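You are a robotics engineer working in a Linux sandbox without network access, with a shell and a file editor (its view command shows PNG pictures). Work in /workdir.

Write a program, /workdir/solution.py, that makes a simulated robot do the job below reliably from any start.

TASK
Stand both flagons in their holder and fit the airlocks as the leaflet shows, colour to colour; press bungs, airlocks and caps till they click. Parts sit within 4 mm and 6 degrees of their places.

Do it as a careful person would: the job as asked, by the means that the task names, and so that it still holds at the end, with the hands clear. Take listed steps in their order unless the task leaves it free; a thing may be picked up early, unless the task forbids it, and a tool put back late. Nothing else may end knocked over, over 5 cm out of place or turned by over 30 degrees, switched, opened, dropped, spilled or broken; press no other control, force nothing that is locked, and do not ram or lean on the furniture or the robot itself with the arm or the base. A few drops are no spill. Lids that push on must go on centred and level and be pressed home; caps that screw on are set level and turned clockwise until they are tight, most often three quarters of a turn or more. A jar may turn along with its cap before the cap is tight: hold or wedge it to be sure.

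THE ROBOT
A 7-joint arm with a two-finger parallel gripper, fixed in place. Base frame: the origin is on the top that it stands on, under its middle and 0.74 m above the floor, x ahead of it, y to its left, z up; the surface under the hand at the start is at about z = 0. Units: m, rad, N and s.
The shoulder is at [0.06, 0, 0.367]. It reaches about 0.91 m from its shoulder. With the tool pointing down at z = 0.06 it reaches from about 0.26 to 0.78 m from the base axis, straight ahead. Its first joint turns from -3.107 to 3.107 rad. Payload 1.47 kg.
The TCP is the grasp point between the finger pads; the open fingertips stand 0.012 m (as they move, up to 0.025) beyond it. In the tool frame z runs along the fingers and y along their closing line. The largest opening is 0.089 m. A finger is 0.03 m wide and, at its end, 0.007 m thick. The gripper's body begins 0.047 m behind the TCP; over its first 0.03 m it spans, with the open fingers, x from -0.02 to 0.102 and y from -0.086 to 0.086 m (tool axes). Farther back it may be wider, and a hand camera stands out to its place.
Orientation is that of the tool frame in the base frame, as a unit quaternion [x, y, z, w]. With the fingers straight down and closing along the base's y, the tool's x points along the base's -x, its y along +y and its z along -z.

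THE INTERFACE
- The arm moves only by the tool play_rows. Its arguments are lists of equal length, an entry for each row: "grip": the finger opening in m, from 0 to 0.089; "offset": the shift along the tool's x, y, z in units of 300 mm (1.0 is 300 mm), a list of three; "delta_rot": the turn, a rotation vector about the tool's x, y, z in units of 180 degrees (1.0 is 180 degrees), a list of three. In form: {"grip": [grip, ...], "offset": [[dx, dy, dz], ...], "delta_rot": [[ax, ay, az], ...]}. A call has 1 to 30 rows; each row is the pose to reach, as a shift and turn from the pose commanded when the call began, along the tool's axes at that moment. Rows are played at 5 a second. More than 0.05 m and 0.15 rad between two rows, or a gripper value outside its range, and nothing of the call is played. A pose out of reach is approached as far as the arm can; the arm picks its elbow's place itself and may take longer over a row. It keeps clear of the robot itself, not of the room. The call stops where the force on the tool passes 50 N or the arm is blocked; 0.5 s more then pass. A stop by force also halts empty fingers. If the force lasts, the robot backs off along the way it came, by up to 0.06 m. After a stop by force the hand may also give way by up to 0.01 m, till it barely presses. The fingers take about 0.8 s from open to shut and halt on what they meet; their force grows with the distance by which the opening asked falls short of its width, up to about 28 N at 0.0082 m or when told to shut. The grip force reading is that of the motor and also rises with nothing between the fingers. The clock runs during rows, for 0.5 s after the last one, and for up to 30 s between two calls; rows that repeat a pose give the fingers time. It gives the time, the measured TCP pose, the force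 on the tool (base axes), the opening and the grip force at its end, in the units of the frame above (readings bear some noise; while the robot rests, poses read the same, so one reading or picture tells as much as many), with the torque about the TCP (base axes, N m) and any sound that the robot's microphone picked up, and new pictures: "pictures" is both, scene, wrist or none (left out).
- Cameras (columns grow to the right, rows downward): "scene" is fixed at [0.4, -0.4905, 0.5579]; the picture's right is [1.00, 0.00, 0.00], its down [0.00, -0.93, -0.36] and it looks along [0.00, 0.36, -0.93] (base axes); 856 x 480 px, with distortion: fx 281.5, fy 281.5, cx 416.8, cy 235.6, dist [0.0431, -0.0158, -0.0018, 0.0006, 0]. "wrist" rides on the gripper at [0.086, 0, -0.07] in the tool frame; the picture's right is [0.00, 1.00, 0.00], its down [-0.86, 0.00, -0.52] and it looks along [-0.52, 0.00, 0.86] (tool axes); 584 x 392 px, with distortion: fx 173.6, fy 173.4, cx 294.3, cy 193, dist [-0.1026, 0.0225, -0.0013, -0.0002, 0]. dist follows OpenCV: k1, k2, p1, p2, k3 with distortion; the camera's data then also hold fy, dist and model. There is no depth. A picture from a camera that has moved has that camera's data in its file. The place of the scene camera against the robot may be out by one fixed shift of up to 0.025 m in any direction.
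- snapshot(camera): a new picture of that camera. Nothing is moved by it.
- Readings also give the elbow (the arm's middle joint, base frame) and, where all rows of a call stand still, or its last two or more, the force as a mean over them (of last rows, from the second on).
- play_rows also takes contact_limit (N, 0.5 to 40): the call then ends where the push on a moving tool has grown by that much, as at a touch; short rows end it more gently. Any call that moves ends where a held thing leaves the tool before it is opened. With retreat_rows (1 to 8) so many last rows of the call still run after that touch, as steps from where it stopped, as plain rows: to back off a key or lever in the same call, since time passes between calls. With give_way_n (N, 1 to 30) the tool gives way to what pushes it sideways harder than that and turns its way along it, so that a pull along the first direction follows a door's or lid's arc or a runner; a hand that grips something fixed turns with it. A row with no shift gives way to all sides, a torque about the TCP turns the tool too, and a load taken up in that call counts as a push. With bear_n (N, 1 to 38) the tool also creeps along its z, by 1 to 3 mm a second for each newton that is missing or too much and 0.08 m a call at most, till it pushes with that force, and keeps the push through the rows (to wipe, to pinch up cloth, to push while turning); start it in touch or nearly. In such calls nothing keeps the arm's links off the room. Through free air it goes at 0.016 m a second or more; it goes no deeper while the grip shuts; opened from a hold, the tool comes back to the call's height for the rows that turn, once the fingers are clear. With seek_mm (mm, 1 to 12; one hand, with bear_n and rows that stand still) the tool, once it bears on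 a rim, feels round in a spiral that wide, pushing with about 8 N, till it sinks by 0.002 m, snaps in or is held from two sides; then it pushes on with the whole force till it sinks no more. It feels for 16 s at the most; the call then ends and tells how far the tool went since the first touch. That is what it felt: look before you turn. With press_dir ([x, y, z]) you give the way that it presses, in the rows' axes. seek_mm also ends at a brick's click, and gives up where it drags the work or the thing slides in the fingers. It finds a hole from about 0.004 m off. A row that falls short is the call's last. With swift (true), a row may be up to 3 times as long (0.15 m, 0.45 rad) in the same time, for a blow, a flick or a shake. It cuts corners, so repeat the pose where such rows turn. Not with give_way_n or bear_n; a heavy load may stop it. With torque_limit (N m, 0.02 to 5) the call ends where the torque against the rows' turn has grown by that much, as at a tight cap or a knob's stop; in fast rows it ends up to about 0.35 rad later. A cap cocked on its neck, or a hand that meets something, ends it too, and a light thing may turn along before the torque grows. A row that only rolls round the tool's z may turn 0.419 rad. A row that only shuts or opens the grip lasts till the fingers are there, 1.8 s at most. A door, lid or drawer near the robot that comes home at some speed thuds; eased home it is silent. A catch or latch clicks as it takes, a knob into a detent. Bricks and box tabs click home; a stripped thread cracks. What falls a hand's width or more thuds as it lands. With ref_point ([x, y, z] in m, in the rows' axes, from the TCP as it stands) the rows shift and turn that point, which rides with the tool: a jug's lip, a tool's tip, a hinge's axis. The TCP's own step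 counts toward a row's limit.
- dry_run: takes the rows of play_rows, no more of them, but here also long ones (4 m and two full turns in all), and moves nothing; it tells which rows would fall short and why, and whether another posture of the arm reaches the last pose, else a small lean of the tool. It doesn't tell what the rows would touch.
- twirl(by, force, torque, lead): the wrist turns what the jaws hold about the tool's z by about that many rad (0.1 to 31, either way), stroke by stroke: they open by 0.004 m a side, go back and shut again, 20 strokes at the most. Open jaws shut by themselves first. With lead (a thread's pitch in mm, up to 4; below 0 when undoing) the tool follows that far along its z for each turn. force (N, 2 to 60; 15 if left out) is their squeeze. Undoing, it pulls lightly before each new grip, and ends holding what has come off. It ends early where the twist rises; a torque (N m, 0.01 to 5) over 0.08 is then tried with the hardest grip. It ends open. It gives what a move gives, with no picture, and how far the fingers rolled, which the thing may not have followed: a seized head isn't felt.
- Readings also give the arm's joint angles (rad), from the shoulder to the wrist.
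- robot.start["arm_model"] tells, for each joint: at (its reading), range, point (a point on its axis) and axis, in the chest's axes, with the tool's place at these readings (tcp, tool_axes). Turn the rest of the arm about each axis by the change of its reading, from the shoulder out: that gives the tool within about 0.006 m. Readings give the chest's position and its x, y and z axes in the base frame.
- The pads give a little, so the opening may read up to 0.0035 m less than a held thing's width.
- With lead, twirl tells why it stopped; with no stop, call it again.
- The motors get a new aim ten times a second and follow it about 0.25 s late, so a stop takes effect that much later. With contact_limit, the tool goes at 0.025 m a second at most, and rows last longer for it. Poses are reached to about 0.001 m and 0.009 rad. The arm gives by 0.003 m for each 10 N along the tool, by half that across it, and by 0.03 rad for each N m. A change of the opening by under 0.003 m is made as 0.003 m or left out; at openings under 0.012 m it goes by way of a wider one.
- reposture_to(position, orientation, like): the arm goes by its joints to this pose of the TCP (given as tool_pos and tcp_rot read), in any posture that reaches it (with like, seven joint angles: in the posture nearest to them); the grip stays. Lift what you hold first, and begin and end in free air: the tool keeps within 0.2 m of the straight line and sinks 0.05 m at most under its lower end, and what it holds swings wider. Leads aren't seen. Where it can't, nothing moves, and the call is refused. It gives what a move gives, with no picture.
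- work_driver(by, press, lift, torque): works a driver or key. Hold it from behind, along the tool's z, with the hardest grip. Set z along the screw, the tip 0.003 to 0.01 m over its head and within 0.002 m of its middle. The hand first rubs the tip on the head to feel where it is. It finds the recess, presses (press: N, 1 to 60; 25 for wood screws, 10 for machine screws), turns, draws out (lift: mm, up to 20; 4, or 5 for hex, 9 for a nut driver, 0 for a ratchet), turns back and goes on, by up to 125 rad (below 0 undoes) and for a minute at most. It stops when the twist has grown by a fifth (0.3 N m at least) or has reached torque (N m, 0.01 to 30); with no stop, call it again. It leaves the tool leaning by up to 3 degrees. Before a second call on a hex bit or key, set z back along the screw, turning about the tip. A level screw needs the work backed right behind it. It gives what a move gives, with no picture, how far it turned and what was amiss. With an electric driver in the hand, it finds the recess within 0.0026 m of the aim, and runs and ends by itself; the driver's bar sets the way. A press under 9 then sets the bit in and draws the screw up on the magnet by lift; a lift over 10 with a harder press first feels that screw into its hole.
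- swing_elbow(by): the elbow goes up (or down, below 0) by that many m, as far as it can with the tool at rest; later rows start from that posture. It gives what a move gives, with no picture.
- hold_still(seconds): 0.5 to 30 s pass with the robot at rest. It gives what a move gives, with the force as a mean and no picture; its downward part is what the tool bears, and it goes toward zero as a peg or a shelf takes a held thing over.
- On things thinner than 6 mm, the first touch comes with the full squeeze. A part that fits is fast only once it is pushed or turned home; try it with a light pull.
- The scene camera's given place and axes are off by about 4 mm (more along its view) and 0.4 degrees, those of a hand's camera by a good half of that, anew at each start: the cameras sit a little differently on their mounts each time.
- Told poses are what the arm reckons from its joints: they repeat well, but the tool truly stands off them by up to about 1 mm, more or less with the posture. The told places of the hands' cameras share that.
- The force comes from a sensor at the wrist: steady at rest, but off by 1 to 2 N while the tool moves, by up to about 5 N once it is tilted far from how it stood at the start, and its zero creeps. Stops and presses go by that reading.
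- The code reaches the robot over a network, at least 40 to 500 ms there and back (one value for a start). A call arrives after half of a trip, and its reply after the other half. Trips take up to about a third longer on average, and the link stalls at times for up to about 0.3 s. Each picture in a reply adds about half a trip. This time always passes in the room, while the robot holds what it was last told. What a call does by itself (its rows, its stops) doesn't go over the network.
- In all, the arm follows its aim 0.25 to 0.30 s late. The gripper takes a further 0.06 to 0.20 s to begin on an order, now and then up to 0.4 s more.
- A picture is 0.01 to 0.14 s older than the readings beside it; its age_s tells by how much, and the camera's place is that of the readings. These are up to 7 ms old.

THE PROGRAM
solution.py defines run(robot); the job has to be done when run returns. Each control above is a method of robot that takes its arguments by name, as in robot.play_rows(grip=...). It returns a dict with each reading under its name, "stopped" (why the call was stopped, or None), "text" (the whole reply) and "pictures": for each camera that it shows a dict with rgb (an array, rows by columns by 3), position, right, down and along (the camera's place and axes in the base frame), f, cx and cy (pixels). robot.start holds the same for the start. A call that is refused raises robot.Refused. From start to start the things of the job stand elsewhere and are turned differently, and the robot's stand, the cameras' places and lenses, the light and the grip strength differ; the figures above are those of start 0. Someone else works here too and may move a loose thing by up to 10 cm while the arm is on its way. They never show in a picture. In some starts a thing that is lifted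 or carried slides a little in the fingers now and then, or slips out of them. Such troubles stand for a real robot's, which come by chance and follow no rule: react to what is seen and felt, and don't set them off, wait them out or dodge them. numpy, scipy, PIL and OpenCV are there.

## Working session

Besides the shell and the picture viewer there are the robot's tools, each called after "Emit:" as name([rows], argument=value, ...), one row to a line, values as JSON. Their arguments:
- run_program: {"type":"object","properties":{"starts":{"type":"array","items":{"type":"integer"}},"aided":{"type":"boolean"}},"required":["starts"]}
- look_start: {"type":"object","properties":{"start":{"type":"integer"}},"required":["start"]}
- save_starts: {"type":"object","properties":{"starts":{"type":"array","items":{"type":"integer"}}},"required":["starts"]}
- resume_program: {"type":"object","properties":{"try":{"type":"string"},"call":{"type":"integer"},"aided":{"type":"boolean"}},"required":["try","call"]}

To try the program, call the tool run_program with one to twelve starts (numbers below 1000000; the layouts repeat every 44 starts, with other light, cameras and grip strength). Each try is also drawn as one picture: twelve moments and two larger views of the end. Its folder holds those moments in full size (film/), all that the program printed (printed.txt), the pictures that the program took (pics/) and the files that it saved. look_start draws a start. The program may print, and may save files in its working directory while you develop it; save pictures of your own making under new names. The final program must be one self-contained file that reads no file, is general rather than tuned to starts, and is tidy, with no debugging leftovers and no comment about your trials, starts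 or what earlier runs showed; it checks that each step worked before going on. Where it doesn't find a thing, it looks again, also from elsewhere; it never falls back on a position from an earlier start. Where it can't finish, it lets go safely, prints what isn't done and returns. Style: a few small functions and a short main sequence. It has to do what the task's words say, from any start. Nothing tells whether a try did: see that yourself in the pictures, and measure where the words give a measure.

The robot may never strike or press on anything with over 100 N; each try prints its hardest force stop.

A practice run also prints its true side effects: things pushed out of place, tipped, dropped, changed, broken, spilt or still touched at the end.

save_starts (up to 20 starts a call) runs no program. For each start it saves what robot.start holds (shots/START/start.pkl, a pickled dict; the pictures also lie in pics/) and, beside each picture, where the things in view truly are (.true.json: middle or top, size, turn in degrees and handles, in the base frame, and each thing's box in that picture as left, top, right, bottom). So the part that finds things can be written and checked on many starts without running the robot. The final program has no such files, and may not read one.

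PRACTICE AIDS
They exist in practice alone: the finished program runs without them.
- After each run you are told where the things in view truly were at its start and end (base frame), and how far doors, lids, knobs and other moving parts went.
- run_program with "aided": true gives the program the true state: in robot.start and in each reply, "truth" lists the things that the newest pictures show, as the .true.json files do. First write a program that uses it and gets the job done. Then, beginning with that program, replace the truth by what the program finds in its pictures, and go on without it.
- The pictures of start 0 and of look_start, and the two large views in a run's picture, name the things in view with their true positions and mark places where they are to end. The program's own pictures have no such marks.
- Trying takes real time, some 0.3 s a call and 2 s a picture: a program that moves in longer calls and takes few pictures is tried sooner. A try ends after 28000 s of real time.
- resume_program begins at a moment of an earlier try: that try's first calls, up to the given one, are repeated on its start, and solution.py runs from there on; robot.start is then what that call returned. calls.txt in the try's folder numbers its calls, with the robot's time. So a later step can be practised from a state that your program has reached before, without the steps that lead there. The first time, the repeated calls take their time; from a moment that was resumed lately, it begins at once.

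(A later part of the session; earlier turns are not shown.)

View /workdir/v/a.jpg

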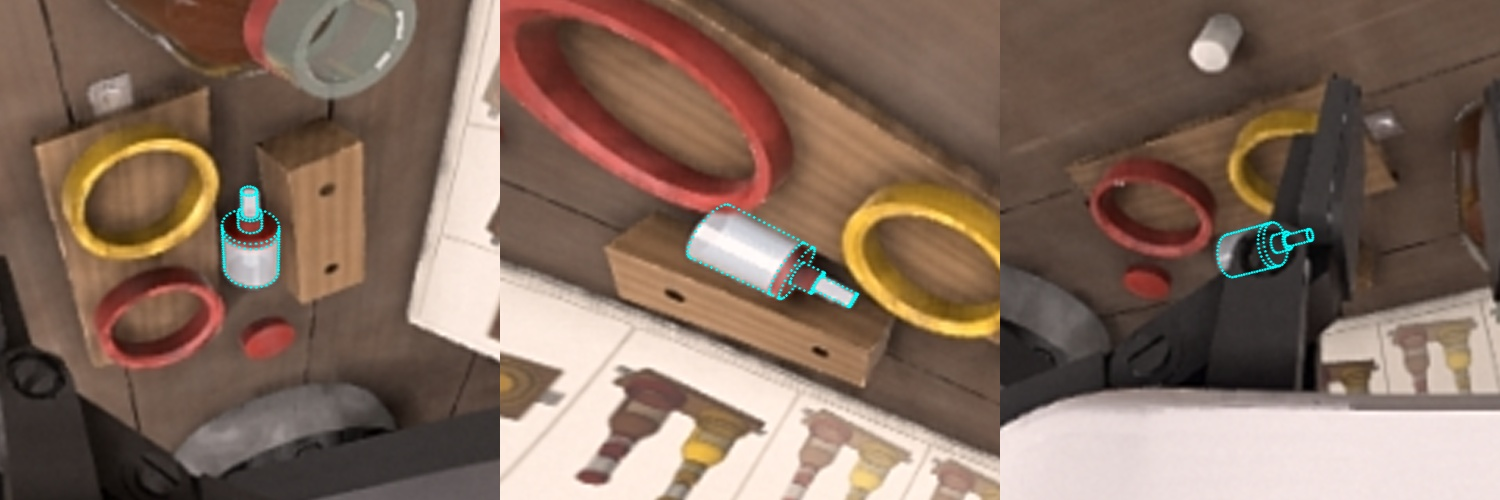

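```bash
cd /workdir && wc -l src/*.py && cat build.sh
```

```text
  172 src/a_shapes.py
  189 src/b_vision.py
  111 src/c_fit.py
  104 src/d_arm.py
   67 src/dev.py
  154 src/e_cell.py
   45 src/exp1.py
   18 src/exp2.py
   13 src/exp3.py
  192 src/f_find.py
  262 src/g_hand.py
   88 src/z_main.py
 1415 total
#!/bin/sh
cd /workdir; cat src/[a-z]_*.py > prog.py
if [ "$1" = final ]; then cp prog.py solution.py; elif [ -n "$1" ]; then cat prog.py src/$1.py src/dev.py > solution.py; else cat prog.py src/dev.py > solution.py; fi
python3 -c "import solution"
```

```bash
cd /workdir && cat src/a_*.py src/b_*.py
```

```text
"""Stand two flagons in their holder, then fit each with its bung, airlock, bell and cap."""
from contextlib import suppress
from copy import copy
from dataclasses import dataclass, replace
from functools import cache
from itertools import pairwise, product

import cv2
import numpy as np
from scipy.ndimage import distance_transform_edt, gaussian_filter1d
from scipy.optimize import least_squares
from scipy.sparse.csgraph import dijkstra
from scipy.spatial import KDTree
from scipy.spatial.transform import Rotation

MM = 0.001
UP = np.array([0.0, 0.0, 1.0])
COLOURS = ("yellow", "red")

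# Every part is round. A band is: from height, to height, outer radius at those two, inner radius (mm), material.
BANDS = {
    "ring": [(0, 18.5, 45, 45, 37.5, "tint")],
    "tower": [(0, 110, 44, 44, 0, "clear"), (110, 215, 30, 30, 0, "clear")],
    "flagon": [(0, 85, 36, 36, 33, "clear"), (85, 105, 36, 19.5, 15.5, "clear"), (4, 78, 31.5, 31.5, 0, "brew"),
               (110, 120, 20.1, 20.1, 15.5, "tint"), (120, 135, 19.5, 19.5, 15.5, "glass")],
    "bung": [(0, 14, 13.2, 13.2, 5, "tint"), (14, 27, 18.6, 18.6, 5, "tint"), (1, 26, 5, 5, 0, "dark")],
    "airlock": [(0, 20, 4.5, 4.5, 0, "white"), (20, 31, 7, 7, 0, "tinge"), (31, 36, 17, 17, 0, "tinge"),
                (36, 74, 17, 17, 14, "white")],
    "bell": [(0, 28, 11, 11, 9, "white"), (28, 30.2, 11, 11, 0, "white")],
    "cap": [(0, 8, 20.6, 20.6, 17.5, "tint"), (8, 11, 20.6, 20.6, 0, "tint")],
}
BANDS["neck"] = BANDS["flagon"][3:]
# A point on each part's axis that shows one material from every side: its height (mm) and that material.
HEART = {"ring": (16, "tint"), "flagon": (45, "brew"), "bung": (20, "tint"), "airlock": (55, "white"),
         "bell": (16, "white"), "cap": (6, "tint"), "tower": (100, "clear"), "neck": (115, "tint")}
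BOARD, RING_SPACING = 0.012, 0.124


class Trouble(Exception):
    """A step did not work."""


# ---------------------------------------------------------------- geometry

def unit(vectors):
    return vectors / (np.linalg.norm(vectors, axis=-1, keepdims=True) + 1e-12)


def turn(vectors):
    return Rotation.from_rotvec(vectors).as_matrix()


def heading(angles):
    return np.stack([np.cos(angles), np.sin(angles), np.zeros_like(angles)], -1)


def around(count):
    return heading(np.arange(count) * 2 * np.pi / count)


def swing(source, target):
    """The smallest turn that takes one direction onto another."""
    normal = np.cross(source, target)
    angle = np.arctan2(np.linalg.norm(normal, axis=-1), np.sum(source * target, -1))
    return turn(unit(normal) * angle[..., None])


def basis(axis, toward=(0.8, 0.5, 0.33)):
    """Rows: two directions across the axis, the first on the given side, and the axis."""
    side = unit(np.cross(axis, toward))
    return np.stack([np.cross(side, axis), side, axis], -2)


def outside(excess):
    """Signed distance from a shape, given by how far a point exceeds each of its bounds."""
    return np.linalg.norm(np.maximum(excess, 0), axis=-1) + np.minimum(excess.max(-1), 0)


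def band_distances(bands, points):
    low, high, below, above, bore = np.array([band[:5] for band in bands]).T * MM
    radius, height = np.hypot(points[..., :1], points[..., 1:2]), points[..., 2:]
    wall = below + (above - below) * np.clip((height - low) / (high - low), 0, 1)
    return outside(np.stack([np.maximum(radius - wall, np.where(bore > 0, bore - radius, -1)),
                             np.maximum(low - height, height - high)], -1))


def opaque(kind):
    return [band for band in BANDS[kind] if band[5] != "clear"]


@dataclass(eq=False)
class Part:
    kind: str
    colour: str
    foot: np.ndarray = None
    axis: np.ndarray = None

    def __str__(self):
        return f"{self.colour} {self.kind}"

    def at(self, height):
        return self.foot + self.axis * height

    length = property(lambda self: max(band[1] for band in BANDS[self.kind]) * MM)
    heart = property(lambda self: self.at(HEART[self.kind][0] * MM))
    top = property(lambda self: self.at(self.length))
    stands = property(lambda self: bool(self.axis[2] > 0.8))
    lies = property(lambda self: bool(abs(self.axis[2]) <= 0.8))

    def reversed(self):
        return replace(self, foot=self.top, axis=-self.axis)

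    def distance(self, points):
        return band_distances(BANDS[self.kind], (points - self.foot) @ basis(self.axis).T).min(-1)

    def hoops(self):
        """Points round both ends of each band."""
        return [self.foot + np.vstack([around(16) * below + UP * low, around(16) * above + UP * high])
                @ basis(self.axis) * MM for low, high, below, above, *_ in BANDS[self.kind]]

    def moved(self, position, rotation):
        return replace(self, foot=position + rotation @ self.foot, axis=rotation @ self.axis)


@dataclass(eq=False)
class Box:
    centre: np.ndarray
    rotation: np.ndarray
    half: tuple

    def distance(self, points):
        return outside(abs((points - self.centre) @ self.rotation) - self.half)


@dataclass(eq=False)
class Post:
    place: np.ndarray
    radius: float

    def distance(self, points):
        return np.linalg.norm(points[..., :2] - self.place, axis=-1) - self.radius


class Clutter:
    """Low things of unknown shape, which cover these spots of the table."""

    def __init__(self, spots):
        self.tree = KDTree(spots[:, :2])

    def distance(self, points):
        return outside(np.stack([self.tree.query(points[..., :2])[0] - 0.004, points[..., 2] - 0.018], -1))


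def fingertip(gap):
    """How far the fingertips stand beyond the TCP at this opening."""
    return np.sqrt(0.055 ** 2 - (gap / 2 - 0.009) ** 2) - 0.030


def lattice(low, high, step):
    lines = [np.linspace(a, b, int(np.ceil(abs(b - a) / step)) + 1) for a, b in zip(low, high)]
    return np.stack(np.meshgrid(*lines), -1).reshape(-1, 3)


def finger_blocks(gap):
    """Points of the tips, pads and links of both fingers, in the tool frame."""
    tip, face = fingertip(gap), gap / 2
    blocks = [lattice((-0.015, face, tip - 0.018), (0.015, face + 0.008, tip), 0.01),
              lattice((-0.015, face, tip - 0.042), (0.015, face + 0.016, tip - 0.018), 0.016),
              lattice((-0.018, face, -0.06), (0.018, face + 0.04, tip - 0.045), 0.02)]
    return [block * (1, side, 1) for block in blocks for side in (1, -1)]


# ---------------------------------------------------------------- seeing

def ramp(values, start, end):
    return np.clip((values - start) / (end - start), 0, 1)


def hues(rgb):
    """Redness, yellowness and brightness, as logarithms."""
    red, green, blue = np.moveaxis(np.log(cv2.GaussianBlur(rgb.astype(np.float32), (0, 0), 0.5) + 4), -1, 0)
    return np.stack([red - green, green - blue, (red + green + blue) / 3], -1)


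def table_hue(picture):
    values = hues(picture["rgb"]).reshape(-1, 3)
    return np.median(values[((values > (0.05, 0.08, 3.3)) & (values < (0.35, 0.35, 5.2))).all(1)], 0)


class View:
    """A picture, its camera, and a map for each material, judged against the colour of the table."""

    def __init__(self, picture, table, mount):
        self.picture, self.mount = picture, mount
        self.rgb = picture["rgb"].astype(np.float32)
        self.shown = np.pad(np.ones(np.subtract(self.rgb.shape[:2], 8), np.uint8), 4)
        redness, yellowness, light = np.moveaxis(hues(picture["rgb"]) - table, -1, 0)
        warmth, not_green = redness - yellowness, ramp(redness, -0.35, -0.2)
        red, yellow = ramp(warmth, 0.18, 0.34), ramp(warmth, -0.18, -0.36) * not_green
        glass = ramp(redness, -0.05, -0.11) * ramp(light, -0.6, -0.3) * ramp(warmth, -0.36, -0.18)
        brown = ramp(redness, 0.07, 0.15) * (1 - red) * (1 - yellow)
        self.maps = dict(red=red, yellow=yellow, glass=glass, brown=brown, white=glass * ramp(light, -0.2, 0.2),
                         light=light,
                         dark=ramp(light - cv2.blur(cv2.dilate(light, np.ones((9, 9))), (5, 5)), -0.2, -0.6),
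                         wood=ramp(yellowness, 0.05, 0.12) * (1 - yellow),
                         reddish=ramp(warmth, 0.07, 0.22), yellowish=ramp(warmth, -0.1, -0.25) * not_green)

    def camera(self):
        """The camera's place and axes, corrected for how it sits on its mount."""
        axes = np.column_stack([self.picture[name] for name in ("right", "down", "along")])
        return self.picture["position"] + axes @ self.mount[:3], axes @ turn(self.mount[3:])

    def pixels(self, points):
        (eye, axes), lens = self.camera(), self.picture
        x, y, z = np.moveaxis((points - eye) @ axes, -1, 0)
        z = np.maximum(z, 0.4 * np.hypot(x, y) + 1e-6)
        x, y = x / z, y / z
        (k1, k2, p1, p2, k3), r = lens["dist"], x * x + y * y
        gain = 1 + r * (k1 + r * (k2 + r * k3))
        return np.stack([lens["cx"] + lens["f"] * (x * gain + 2 * p1 * x * y + p2 * (r + 2 * x * x)),
                         lens["cy"] + lens["fy"] * (y * gain + 2 * p2 * x * y + p1 * (r + 2 * y * y))], -1)

    def without(self, blocks):
        """The same view with whatever these blocks of points cover left out."""
        view = copy(self)
        view.shown = self.shown.copy()
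        for block in blocks:
            hull = cv2.convexHull(self.pixels(block).round().astype(np.int32))
            cv2.fillConvexPoly(view.shown, hull, 0)
            cv2.polylines(view.shown, [hull], True, 0, 5)
        return view

    def read(self, material, points):
        """How much the material shows at these points, and whether they are in sight."""
        height, width = self.shown.shape
        u, v = np.moveaxis(np.clip(self.pixels(points) + 0.5, 0, (width - 1, height - 1)).astype(int), -1, 0)
        return self.maps[material][v, u], self.shown[v, u]


def shade(material, colour):
    shades = {"tint": ("yellow", "red"), "tinge": ("yellowish", "reddish"), "brew": ("yellow", "brown")}
    return shades[material][COLOURS.index(colour)] if material in shades else material


def agreement(views, probes):
    """Score from 0 to 1 for each guess. probes(view) yields: material, if it should show, points, their weight."""
    total = count = 0
    for view in views:
        eye, rows = view.camera()[0], []
        for material, wanted, points, weight in probes(view):
            value, seen = view.read(material, points)
            seen = seen * (weight / np.linalg.norm(points[:, 0] - eye, axis=-1))[:, None]
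            rows.append(((seen * (value if wanted else 1 - value)).mean(1), seen.mean(1)))
        total, count = total + np.array(rows)[:, 0], count + np.array(rows)[:, 1]
    return np.exp(np.log((total + 0.05) / (count + 0.2)).mean(0))


def showing(views, material, points):
    return agreement(views, lambda view: [(material, True, points[:, None], 1)])


def best_pose(views, probes, spots, angles):
    """Score, spot and turn with which the probes (material, if it should show, points) fit the pictures best."""
    best = 0, None, None
    for rotation in turn(np.outer(angles, UP)) if len(spots) else ():
        scores = agreement(views, lambda view: [(material, wanted, spots[:, None] + points @ rotation.T, 1)
                                                for material, wanted, points in probes])
        if scores.max() > best[0]:
            best = scores.max(), spots[scores.argmax()], rotation
    return best


@cache
def stencil(kind, samples=24):
    """For each material: points seen on it and just beside it, from every ten degrees off the axis."""
    bands = opaque(kind)
    length, radius = max(band[1] for band in bands), max(band[2] for band in bands)
    half = np.hypot(length / 2, radius) + 8
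    line, step = np.linspace(-half, half, 56, retstep=True)
    groups = {(band[5], wanted): (np.zeros((19, samples, 3)), np.zeros(19))
              for band in bands for wanted in (True, False) if wanted or band[5] not in ("dark", "glass")}
    for index, angle in enumerate(np.radians(np.arange(0, 181, 10))):
        cube = (np.stack(np.meshgrid(line, line, -line, indexing="ij"), -1) @ turn([0, -angle, 0]) + UP * length / 2) * MM
        inside = band_distances(bands, cube) <= 0
        gap, nearest = distance_transform_edt(~inside.any((2, 3)), step, return_indices=True)
        depth = inside.any(3).argmax(2)[tuple(nearest)]
        rows, columns = np.indices(depth.shape)
        names = np.array([band[5] for band in bands])[inside[rows, columns, depth].argmax(2)][tuple(nearest)]
        for (material, wanted), (points, weight) in groups.items():
            region = (names == material) & ((gap == 0) if wanted else (gap > 2) & (gap < 4 + 1.5 * step))
            found = cube[rows, columns, depth][region]
            if len(found) > 3:
                points[index], weight[index] = found[np.linspace(0, len(found) - 1, samples).astype(int)], 1
    return groups


def match(views, part, feet, axes, every=1):
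    """How well each of these poses of the part agrees with the colours in the pictures."""
    def probes(view):
        toward = unit(view.camera()[0] - feet - axes * HEART[part.kind][0] * MM)
        index = np.round(np.degrees(np.arccos(np.clip((toward * axes).sum(1), -1, 1))) / 10).astype(int)
        frames = basis(axes, toward)
        for (material, wanted), (points, weight) in stencil(part.kind).items():
            yield (shade(material, part.colour), wanted, feet[:, None] + points[index, every // 2::every] @ frames,
                   weight[index])
    return agreement(views, probes)


def likeness(views, part):
    return match(views, part, part.foot[None], part.axis[None])[0]


def lightness(views, part, height, radius):
    """Mean lightness on this circle round the part's axis."""
    points = part.at(height) + around(16) @ basis(part.axis) * radius
    values, seen = np.hstack([view.read("light", points) for view in views])
    return values @ seen / max(seen.sum(), 1)


def hollowness(views, part):
    """How much a rim stands out round a darker middle at the top of a bell or cap. Middling if the top isn't seen."""
    view = max(views, key=lambda view: unit(view.camera()[0] - part.top) @ part.axis)
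    if unit(view.camera()[0] - part.top) @ part.axis < 0.3:
        return 0.15
    radius = BANDS[part.kind][0][2] * MM
    spokes = around(24)[:, None] @ basis(part.axis) * np.linspace(radius - 0.003, radius, 7)[:, None]
    return np.percentile(view.read("light", part.top + spokes)[0].max(1), 25) - lightness([view], part, part.length, radius / 2)


def resting(kind, axis):
    """Height of the part's foot over whatever it rests on."""
    sine = np.sqrt(np.maximum(1 - axis[..., 2] ** 2, 0))
    return np.max([radius * sine - height * axis[..., 2] for low, high, below, above, *_ in BANDS[kind]
                   for height, radius in ((low, below), (high, above))], 0) * MM


def candidates(views, part, spots, stances, count=5):
    """The best separate poses of the part, with its heart over these spots, in these stances (axis, floor)."""
    height, material = HEART[part.kind]
    radius, least = {"ring": (0.041, 0.5), "flagon": (0.03, 0.2)}.get(part.kind, (0, 0.5))
    core = around(6 if radius else 1) * radius

    @cache
    def seeds(level):
        hearts = spots * (1, 1, 0) + UP * level
        score = agreement(views, lambda view: [(shade(material, part.colour), True, hearts[:, None] + core, 1)])
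        return hearts[score > least]

    feet = [seeds(round(floor + resting(part.kind, axis) + axis[2] * height * MM, 3)) - axis * height * MM
            for axis, floor in stances]
    axes = np.repeat([axis for axis, _ in stances], [len(group) for group in feet], 0)
    feet, found = np.vstack(feet), []
    likely = np.argsort(-match(views, part, feet, axes, every=6))[:1000]
    feet, axes = feet[likely], axes[likely]
    scores = match(views, part, feet, axes)
    while len(found) < count and scores.max(initial=0) > 0.3:
        found.append(replace(part, foot=feet[scores.argmax()], axis=axes[scores.argmax()]))
        scores[(np.linalg.norm(feet + axes * height * MM - found[-1].heart, axis=1) < 0.025)] = 0
    return found
```

```bash
cd /workdir && cat src/c_*.py src/d_*.py
```

```text
def outline(part, eye):
    """The part's edges that show from the eye: points counted from its foot, directions, the band on each side."""
    bands, frame = opaque(part.kind), basis(part.axis, eye - part.foot)
    local, length = frame @ (eye - part.foot), max(band[1] for band in bands)
    walls = [band for band in bands if band[5] != "dark"]
    corners = [(band[2], height, band[5]) for band in walls for height in band[:2]]
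    circles = {corner[:2] for corner in corners if corners.count(corner) == 1}
    circles |= {(band[4], height) for band in walls for height in band[:2] if band[4] and height in (0, length)}
    pieces = []
    for radius, height in sorted(circles):
        spokes = around(int(12 + 1.2 * radius))
        pieces.append(np.c_[(spokes * radius + UP * height) * MM, np.cross(UP, spokes)])
    for (low, high, radius, *_), side in product(walls, (1, -1)):
        if radius * MM < local[0]:
            spoke = heading(side * np.arccos(radius * MM / local[0]))
            pieces += [np.r_[(spoke * radius + UP * height) * MM, UP][None] for height in np.arange(low + 1, high, 2.5)]
    points, tangents = np.hsplit(np.vstack(pieces), 2)
    rays, depths = unit(points - local), np.arange(-70, 70, 1.5)[:, None] * MM
    free = band_distances(bands, points[:, None] + rays[:, None] * depths[:46]).min((1, 2)) > -0.3 * MM
    points, tangents, rays = points[free], tangents[free], rays[free]
    beside = points[:, None] + unit(np.cross(rays, tangents))[:, None] * [[-MM], [MM]]
    hits = (band_distances(bands, beside[:, :, None] + rays[:, None, None] * depths) < 0.4 * MM).reshape(len(rays), 2, -1)
    return points @ frame, tangents @ frame, np.where(hits.any(2), hits.argmax(2) % len(bands), -1)


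def nearest_edges(view, part, points, tangents, sides, reach):
    """For each point: the pixel of a fitting edge near it, the direction across that edge, and how clear it is."""
    pixels = view.pixels(points)
    along = unit(view.pixels(points + 0.1 * MM * tangents) - pixels)
    across, steps = along[:, ::-1] * (-1, 1), np.arange(-reach - 2, reach + 2.1, 0.25)
    lines = pixels[:, None] + across[:, None] * steps[:, None]

    def sample(image, shift=0.0):
        return cv2.remap(image, (lines + shift * along[:, None]).astype(np.float32), None, cv2.INTER_CUBIC)

    shown = np.clip([sample(view.maps[shade(band[5], part.colour)]) for band in opaque(part.kind)], 0, 1)
    shown = shown[np.where(sides < 0, sides[:, ::-1], sides), np.arange(len(points))[:, None]]
    shown = np.where(sides[..., None] < 0, 1 - shown, shown)
    fitting = 0.15 + shown[:, 0, :-14] * shown[:, 1, 14:]
    colours = sample(view.rgb, -0.7) + sample(view.rgb) + sample(view.rgb, 0.7)
    slope = np.linalg.norm(gaussian_filter1d(colours, 2.5, axis=1, order=1), axis=2)
    before, here, after = slope[:, 6:-8], slope[:, 7:-7], slope[:, 8:-6]
    steps = steps[7:-7] + np.clip(0.125 * (before - after) / np.minimum(before - 2 * here + after, -1e-9), -0.2, 0.2)
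    strength = ((here >= before) & (here > after)) * fitting * here ** 2 / (here ** 2 + 60)
    best = np.arange(len(points)), (strength * here ** 0.5 * np.exp(-(steps / reach) ** 2)).argmax(1)
    return pixels + across * steps[best][:, None], across, strength[best]


def align(views, parts, leeway, axes=np.eye(3), calibrate=False):
    """Shift and tilt the parts till their outlines lie on edges in the pictures; returns the share that does.

    leeway tells how far heart and axis may plausibly go along each of the axes."""
    firsts, mount = [replace(part) for part in parts], views[0].mount
    scale = np.r_[np.tile(leeway, len(parts)), [0.006] * 3 * calibrate, [0.01] * 3 * calibrate]
    changes = np.zeros(len(scale))

    def misfits(changes):
        steps = (changes * scale).reshape(-1, 2, 3)
        if calibrate:
            mount[:] = steps[-1].ravel()
        for part, first, (shift, lean) in zip(parts, firsts, steps @ axes.T):
            part.axis = unit(first.axis + lean)
            part.foot = part.foot + first.heart + shift - part.heart
        return [((view.pixels(part.foot + points @ swing(axis, part.axis).T) - pixels) * across).sum(1)
                for view, part, axis, points, pixels, across, _ in marks]

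    def costs(changes):
        return np.concatenate([changes] + [misfit / np.hypot(1, misfit * 2 / reach) * mark[-1] * 0.5
                                           for misfit, mark in zip(misfits(changes), marks)])

    for reach in (6, 4, 2.5, 1.5):
        marks = []
        for view, part in product(views, parts):
            points, tangents, sides = outline(part, view.camera()[0])
            seen = view.read("dark", part.foot + points)[1] > 0
            if seen.sum() > 10:
                marks.append((view, part, part.axis, points[seen], *nearest_edges(
                    view, part, part.foot + points[seen], tangents[seen], sides[seen], reach)))
        if not marks:
            return 0.0
        changes = least_squares(costs, changes, ftol=1e-3, max_nfev=10).x
        left = misfits(changes)
    return np.mean(np.concatenate([(abs(misfit) < 0.7) * mark[-1] for misfit, mark in zip(left, marks)]))


def polish(views, part, leeway):
    """Try poses round the part's present one, and keep the one that fits the colours best."""
    noise = np.random.default_rng(0).normal(size=(5, 120, 2, 3)) * np.reshape(leeway, (2, 3))
    noise[:, 0] = 0
    for steps, size in zip(noise, (1, 0.7, 0.45, 0.25, 0.12)):
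        axes = unit(part.axis + size * steps[:, 1])
        feet = part.heart + size * steps[:, 0] - axes * HEART[part.kind][0] * MM
        best = match(views, part, feet, axes).argmax()
        part.foot, part.axis = feet[best], axes[best]


FIXED = 1e-5
STANDING = (0.006, 0.006, FIXED, FIXED, FIXED, FIXED)
LYING = (0.006, 0.006, FIXED, 0.15, 0.15, FIXED)
FREE = (0.006, 0.006, 0.004, 0.15, 0.15, 0.15)
SURE = {"flagon": 0.08, "bung": 0.25, "airlock": 0.18, "bell": 0.32, "cap": 0.28}


def refine(views, part, leeway=None, roam=True):
    """Bring the part's pose into line with the pictures, and tell how well they show it there: over 1 is enough."""
    leeway = leeway or (STANDING if abs(part.axis[2]) > 0.9999 else FREE)
    if roam:
        polish(views, part, leeway)
    return align(views, [part], leeway) * likeness(views, part) / SURE[part.kind]


# ---------------------------------------------------------------- the arm

WIDE, EMPTY = 0.089, 0.008
CAMERA, SIGHT = np.array([0.086, 0, -0.07]), unit(np.array([-0.36, 0, 0.93]))
HAND = np.vstack([lattice((-0.02, -0.05, -0.07), (0.035, 0.05, -0.052), 0.025),
                  lattice((-0.06, -0.05, -0.15), (0.04, 0.05, -0.08), 0.035),
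                  lattice((0.05, -0.012, -0.12), (0.097, 0.012, -0.066), 0.025)])
# For each joint: about how far the hand goes for a turn of one radian, and the most that it turns in one move.
LEVERS, STRIDES = np.array([0.5, 0.5, 0.3, 0.4, 0.25, 0.25, 0.1]), np.array([0.7, 0.5, 0.6, 0.6, 0.7, 0.6, 1.4])


def tool_frames(pointing, closing):
    return np.stack([np.cross(closing, pointing), closing, pointing], -1)


def away(rotations):
    """The steepest way up that keeps a thing between the fingers."""
    closing = rotations[..., 1]
    return unit(UP - closing * closing[..., 2:])


class Arm:
    """The robot's calls, its last readings and its kinematics."""

    def __init__(self, robot):
        self.robot, self.reply, self.opening, self.clicked = robot, robot.start, WIDE, False
        self.model = {name: np.array(value) for name, value in robot.start["arm_model"].items()}
        self.low, self.high = self.model["range"].T.copy()
        self.low[3] = 0.6

    position = property(lambda self: np.array(self.reply["tool_pos"]))
    rotation = property(lambda self: Rotation.from_quat(self.reply["tcp_rot"]).as_matrix())
    joints = property(lambda self: np.array(self.reply["joint angles"]))
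    gap = property(lambda self: self.reply["finger_gap"])
    force = property(lambda self: np.array(self.reply["ft_force"]))

    def call(self, control, **arguments):
        self.reply = control(**arguments)
        self.clicked |= any("heard" in line and "snap" in line for line in self.reply["text"].splitlines())
        return self.reply["stopped"]

    def shift(self, way, step=0.02, rotation=np.eye(3), **options):
        """Move straight by this way, and turn by this rotation, both in base axes. Returns why it stopped."""
        offset, twist = way @ self.rotation, Rotation.from_matrix(rotation).as_rotvec() @ self.rotation
        rows = int(np.clip(np.ceil(max(np.linalg.norm(offset) / step, np.linalg.norm(twist) / 0.08)), 1, 30))
        shares = np.arange(1, rows + 1)[:, None] / rows
        return self.call(self.robot.play_rows, grip=[self.opening] * rows, offset=(shares * offset / 0.3).tolist(),
                         delta_rot=(shares * twist / np.pi).tolist(), **options)

    def stay(self, rows=1, **options):
        still = [[0, 0, 0]] * rows
        return self.call(self.robot.play_rows, grip=[self.opening] * rows, offset=still, delta_rot=still, **options)

    def grip(self, opening):
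        self.opening = float(np.clip(opening, 0, WIDE))
        self.stay(2)

    def reposture(self, joints):
        """Go to these joint angles, and tell if the robot was willing to."""
        position, rotation = (item[0] for item in self.forward(joints[None])[:2])
        try:
            stopped = self.call(self.robot.reposture_to, position=position.tolist(), like=joints.tolist(),
                                orientation=Rotation.from_matrix(rotation).as_quat().tolist())
        except self.robot.Refused:
            return False
        if stopped:
            raise Trouble(f"the arm was stopped on its way ({stopped})")
        return True

    def forward(self, joints):
        """For each set of joint angles: the tool's position and rotation, and each joint's place and axis."""
        rotation = np.tile(np.eye(3), (len(joints), 1, 1))
        origin, places, axes = np.array(self.robot.start["chest position"]), [], []
        for angle, point, axis in zip((joints - self.model["at"]).T, self.model["point"], self.model["axis"]):
            places.append(origin + rotation @ point)
            axes.append(rotation @ axis)
            rotation = rotation @ turn(np.outer(angle, axis))
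            origin = places[-1] - rotation @ point
        return (origin + rotation @ self.model["tcp"], rotation @ self.model["tool_axes"].T,
                np.stack(places, 1), np.stack(axes, 1))

    def inverse(self, positions, rotations, joints=None):
        """Joint angles for these poses, with the elbow up unless others are given to start from.

        Also returns how far the joints are from their limits, which is negative where a pose can't be taken."""
        if joints is None:
            wrists = positions - 0.2 * rotations[:, :, 2] - self.model["point"][0]
            joints = np.tile([0, 0.2, 0, 1.6, 0, 1.35, 0], (len(positions), 1))
            joints[:, 0] = np.arctan2(wrists[:, 1], wrists[:, 0])
            rest = self.forward(joints)[1].transpose(0, 2, 1) @ rotations
            joints[:, 6] = np.arctan2(rest[:, 1, 0] - rest[:, 0, 1], rest[:, 0, 0] + rest[:, 1, 1])
        for _ in range(25):
            reached, turned, places, axes = self.forward(joints)
            miss = np.c_[positions - reached, 0.3 * Rotation.from_matrix(rotations @ turned.transpose(0, 2, 1)).as_rotvec()]
            effect = np.concatenate([np.cross(axes, reached[:, None] - places), 0.3 * axes], 2)
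            effect[:, 2] = 0
            step = (effect @ np.linalg.solve(effect.transpose(0, 2, 1) @ effect + 1e-4 * np.eye(6), miss[..., None]))[..., 0]
            joints = joints + step * np.minimum(1, 0.4 / (abs(step).max(1, keepdims=True) + 1e-9))
            joints[:, 6] = (joints[:, 6] + np.pi) % (2 * np.pi) - np.pi
            joints[:, :6] = np.clip(joints[:, :6], self.low[:6], self.high[:6])
        slack = np.minimum(joints - self.low, self.high - joints).min(1) - 0.1
        return joints, np.where(np.linalg.norm(miss, axis=1) < 0.001, slack, -1)
```

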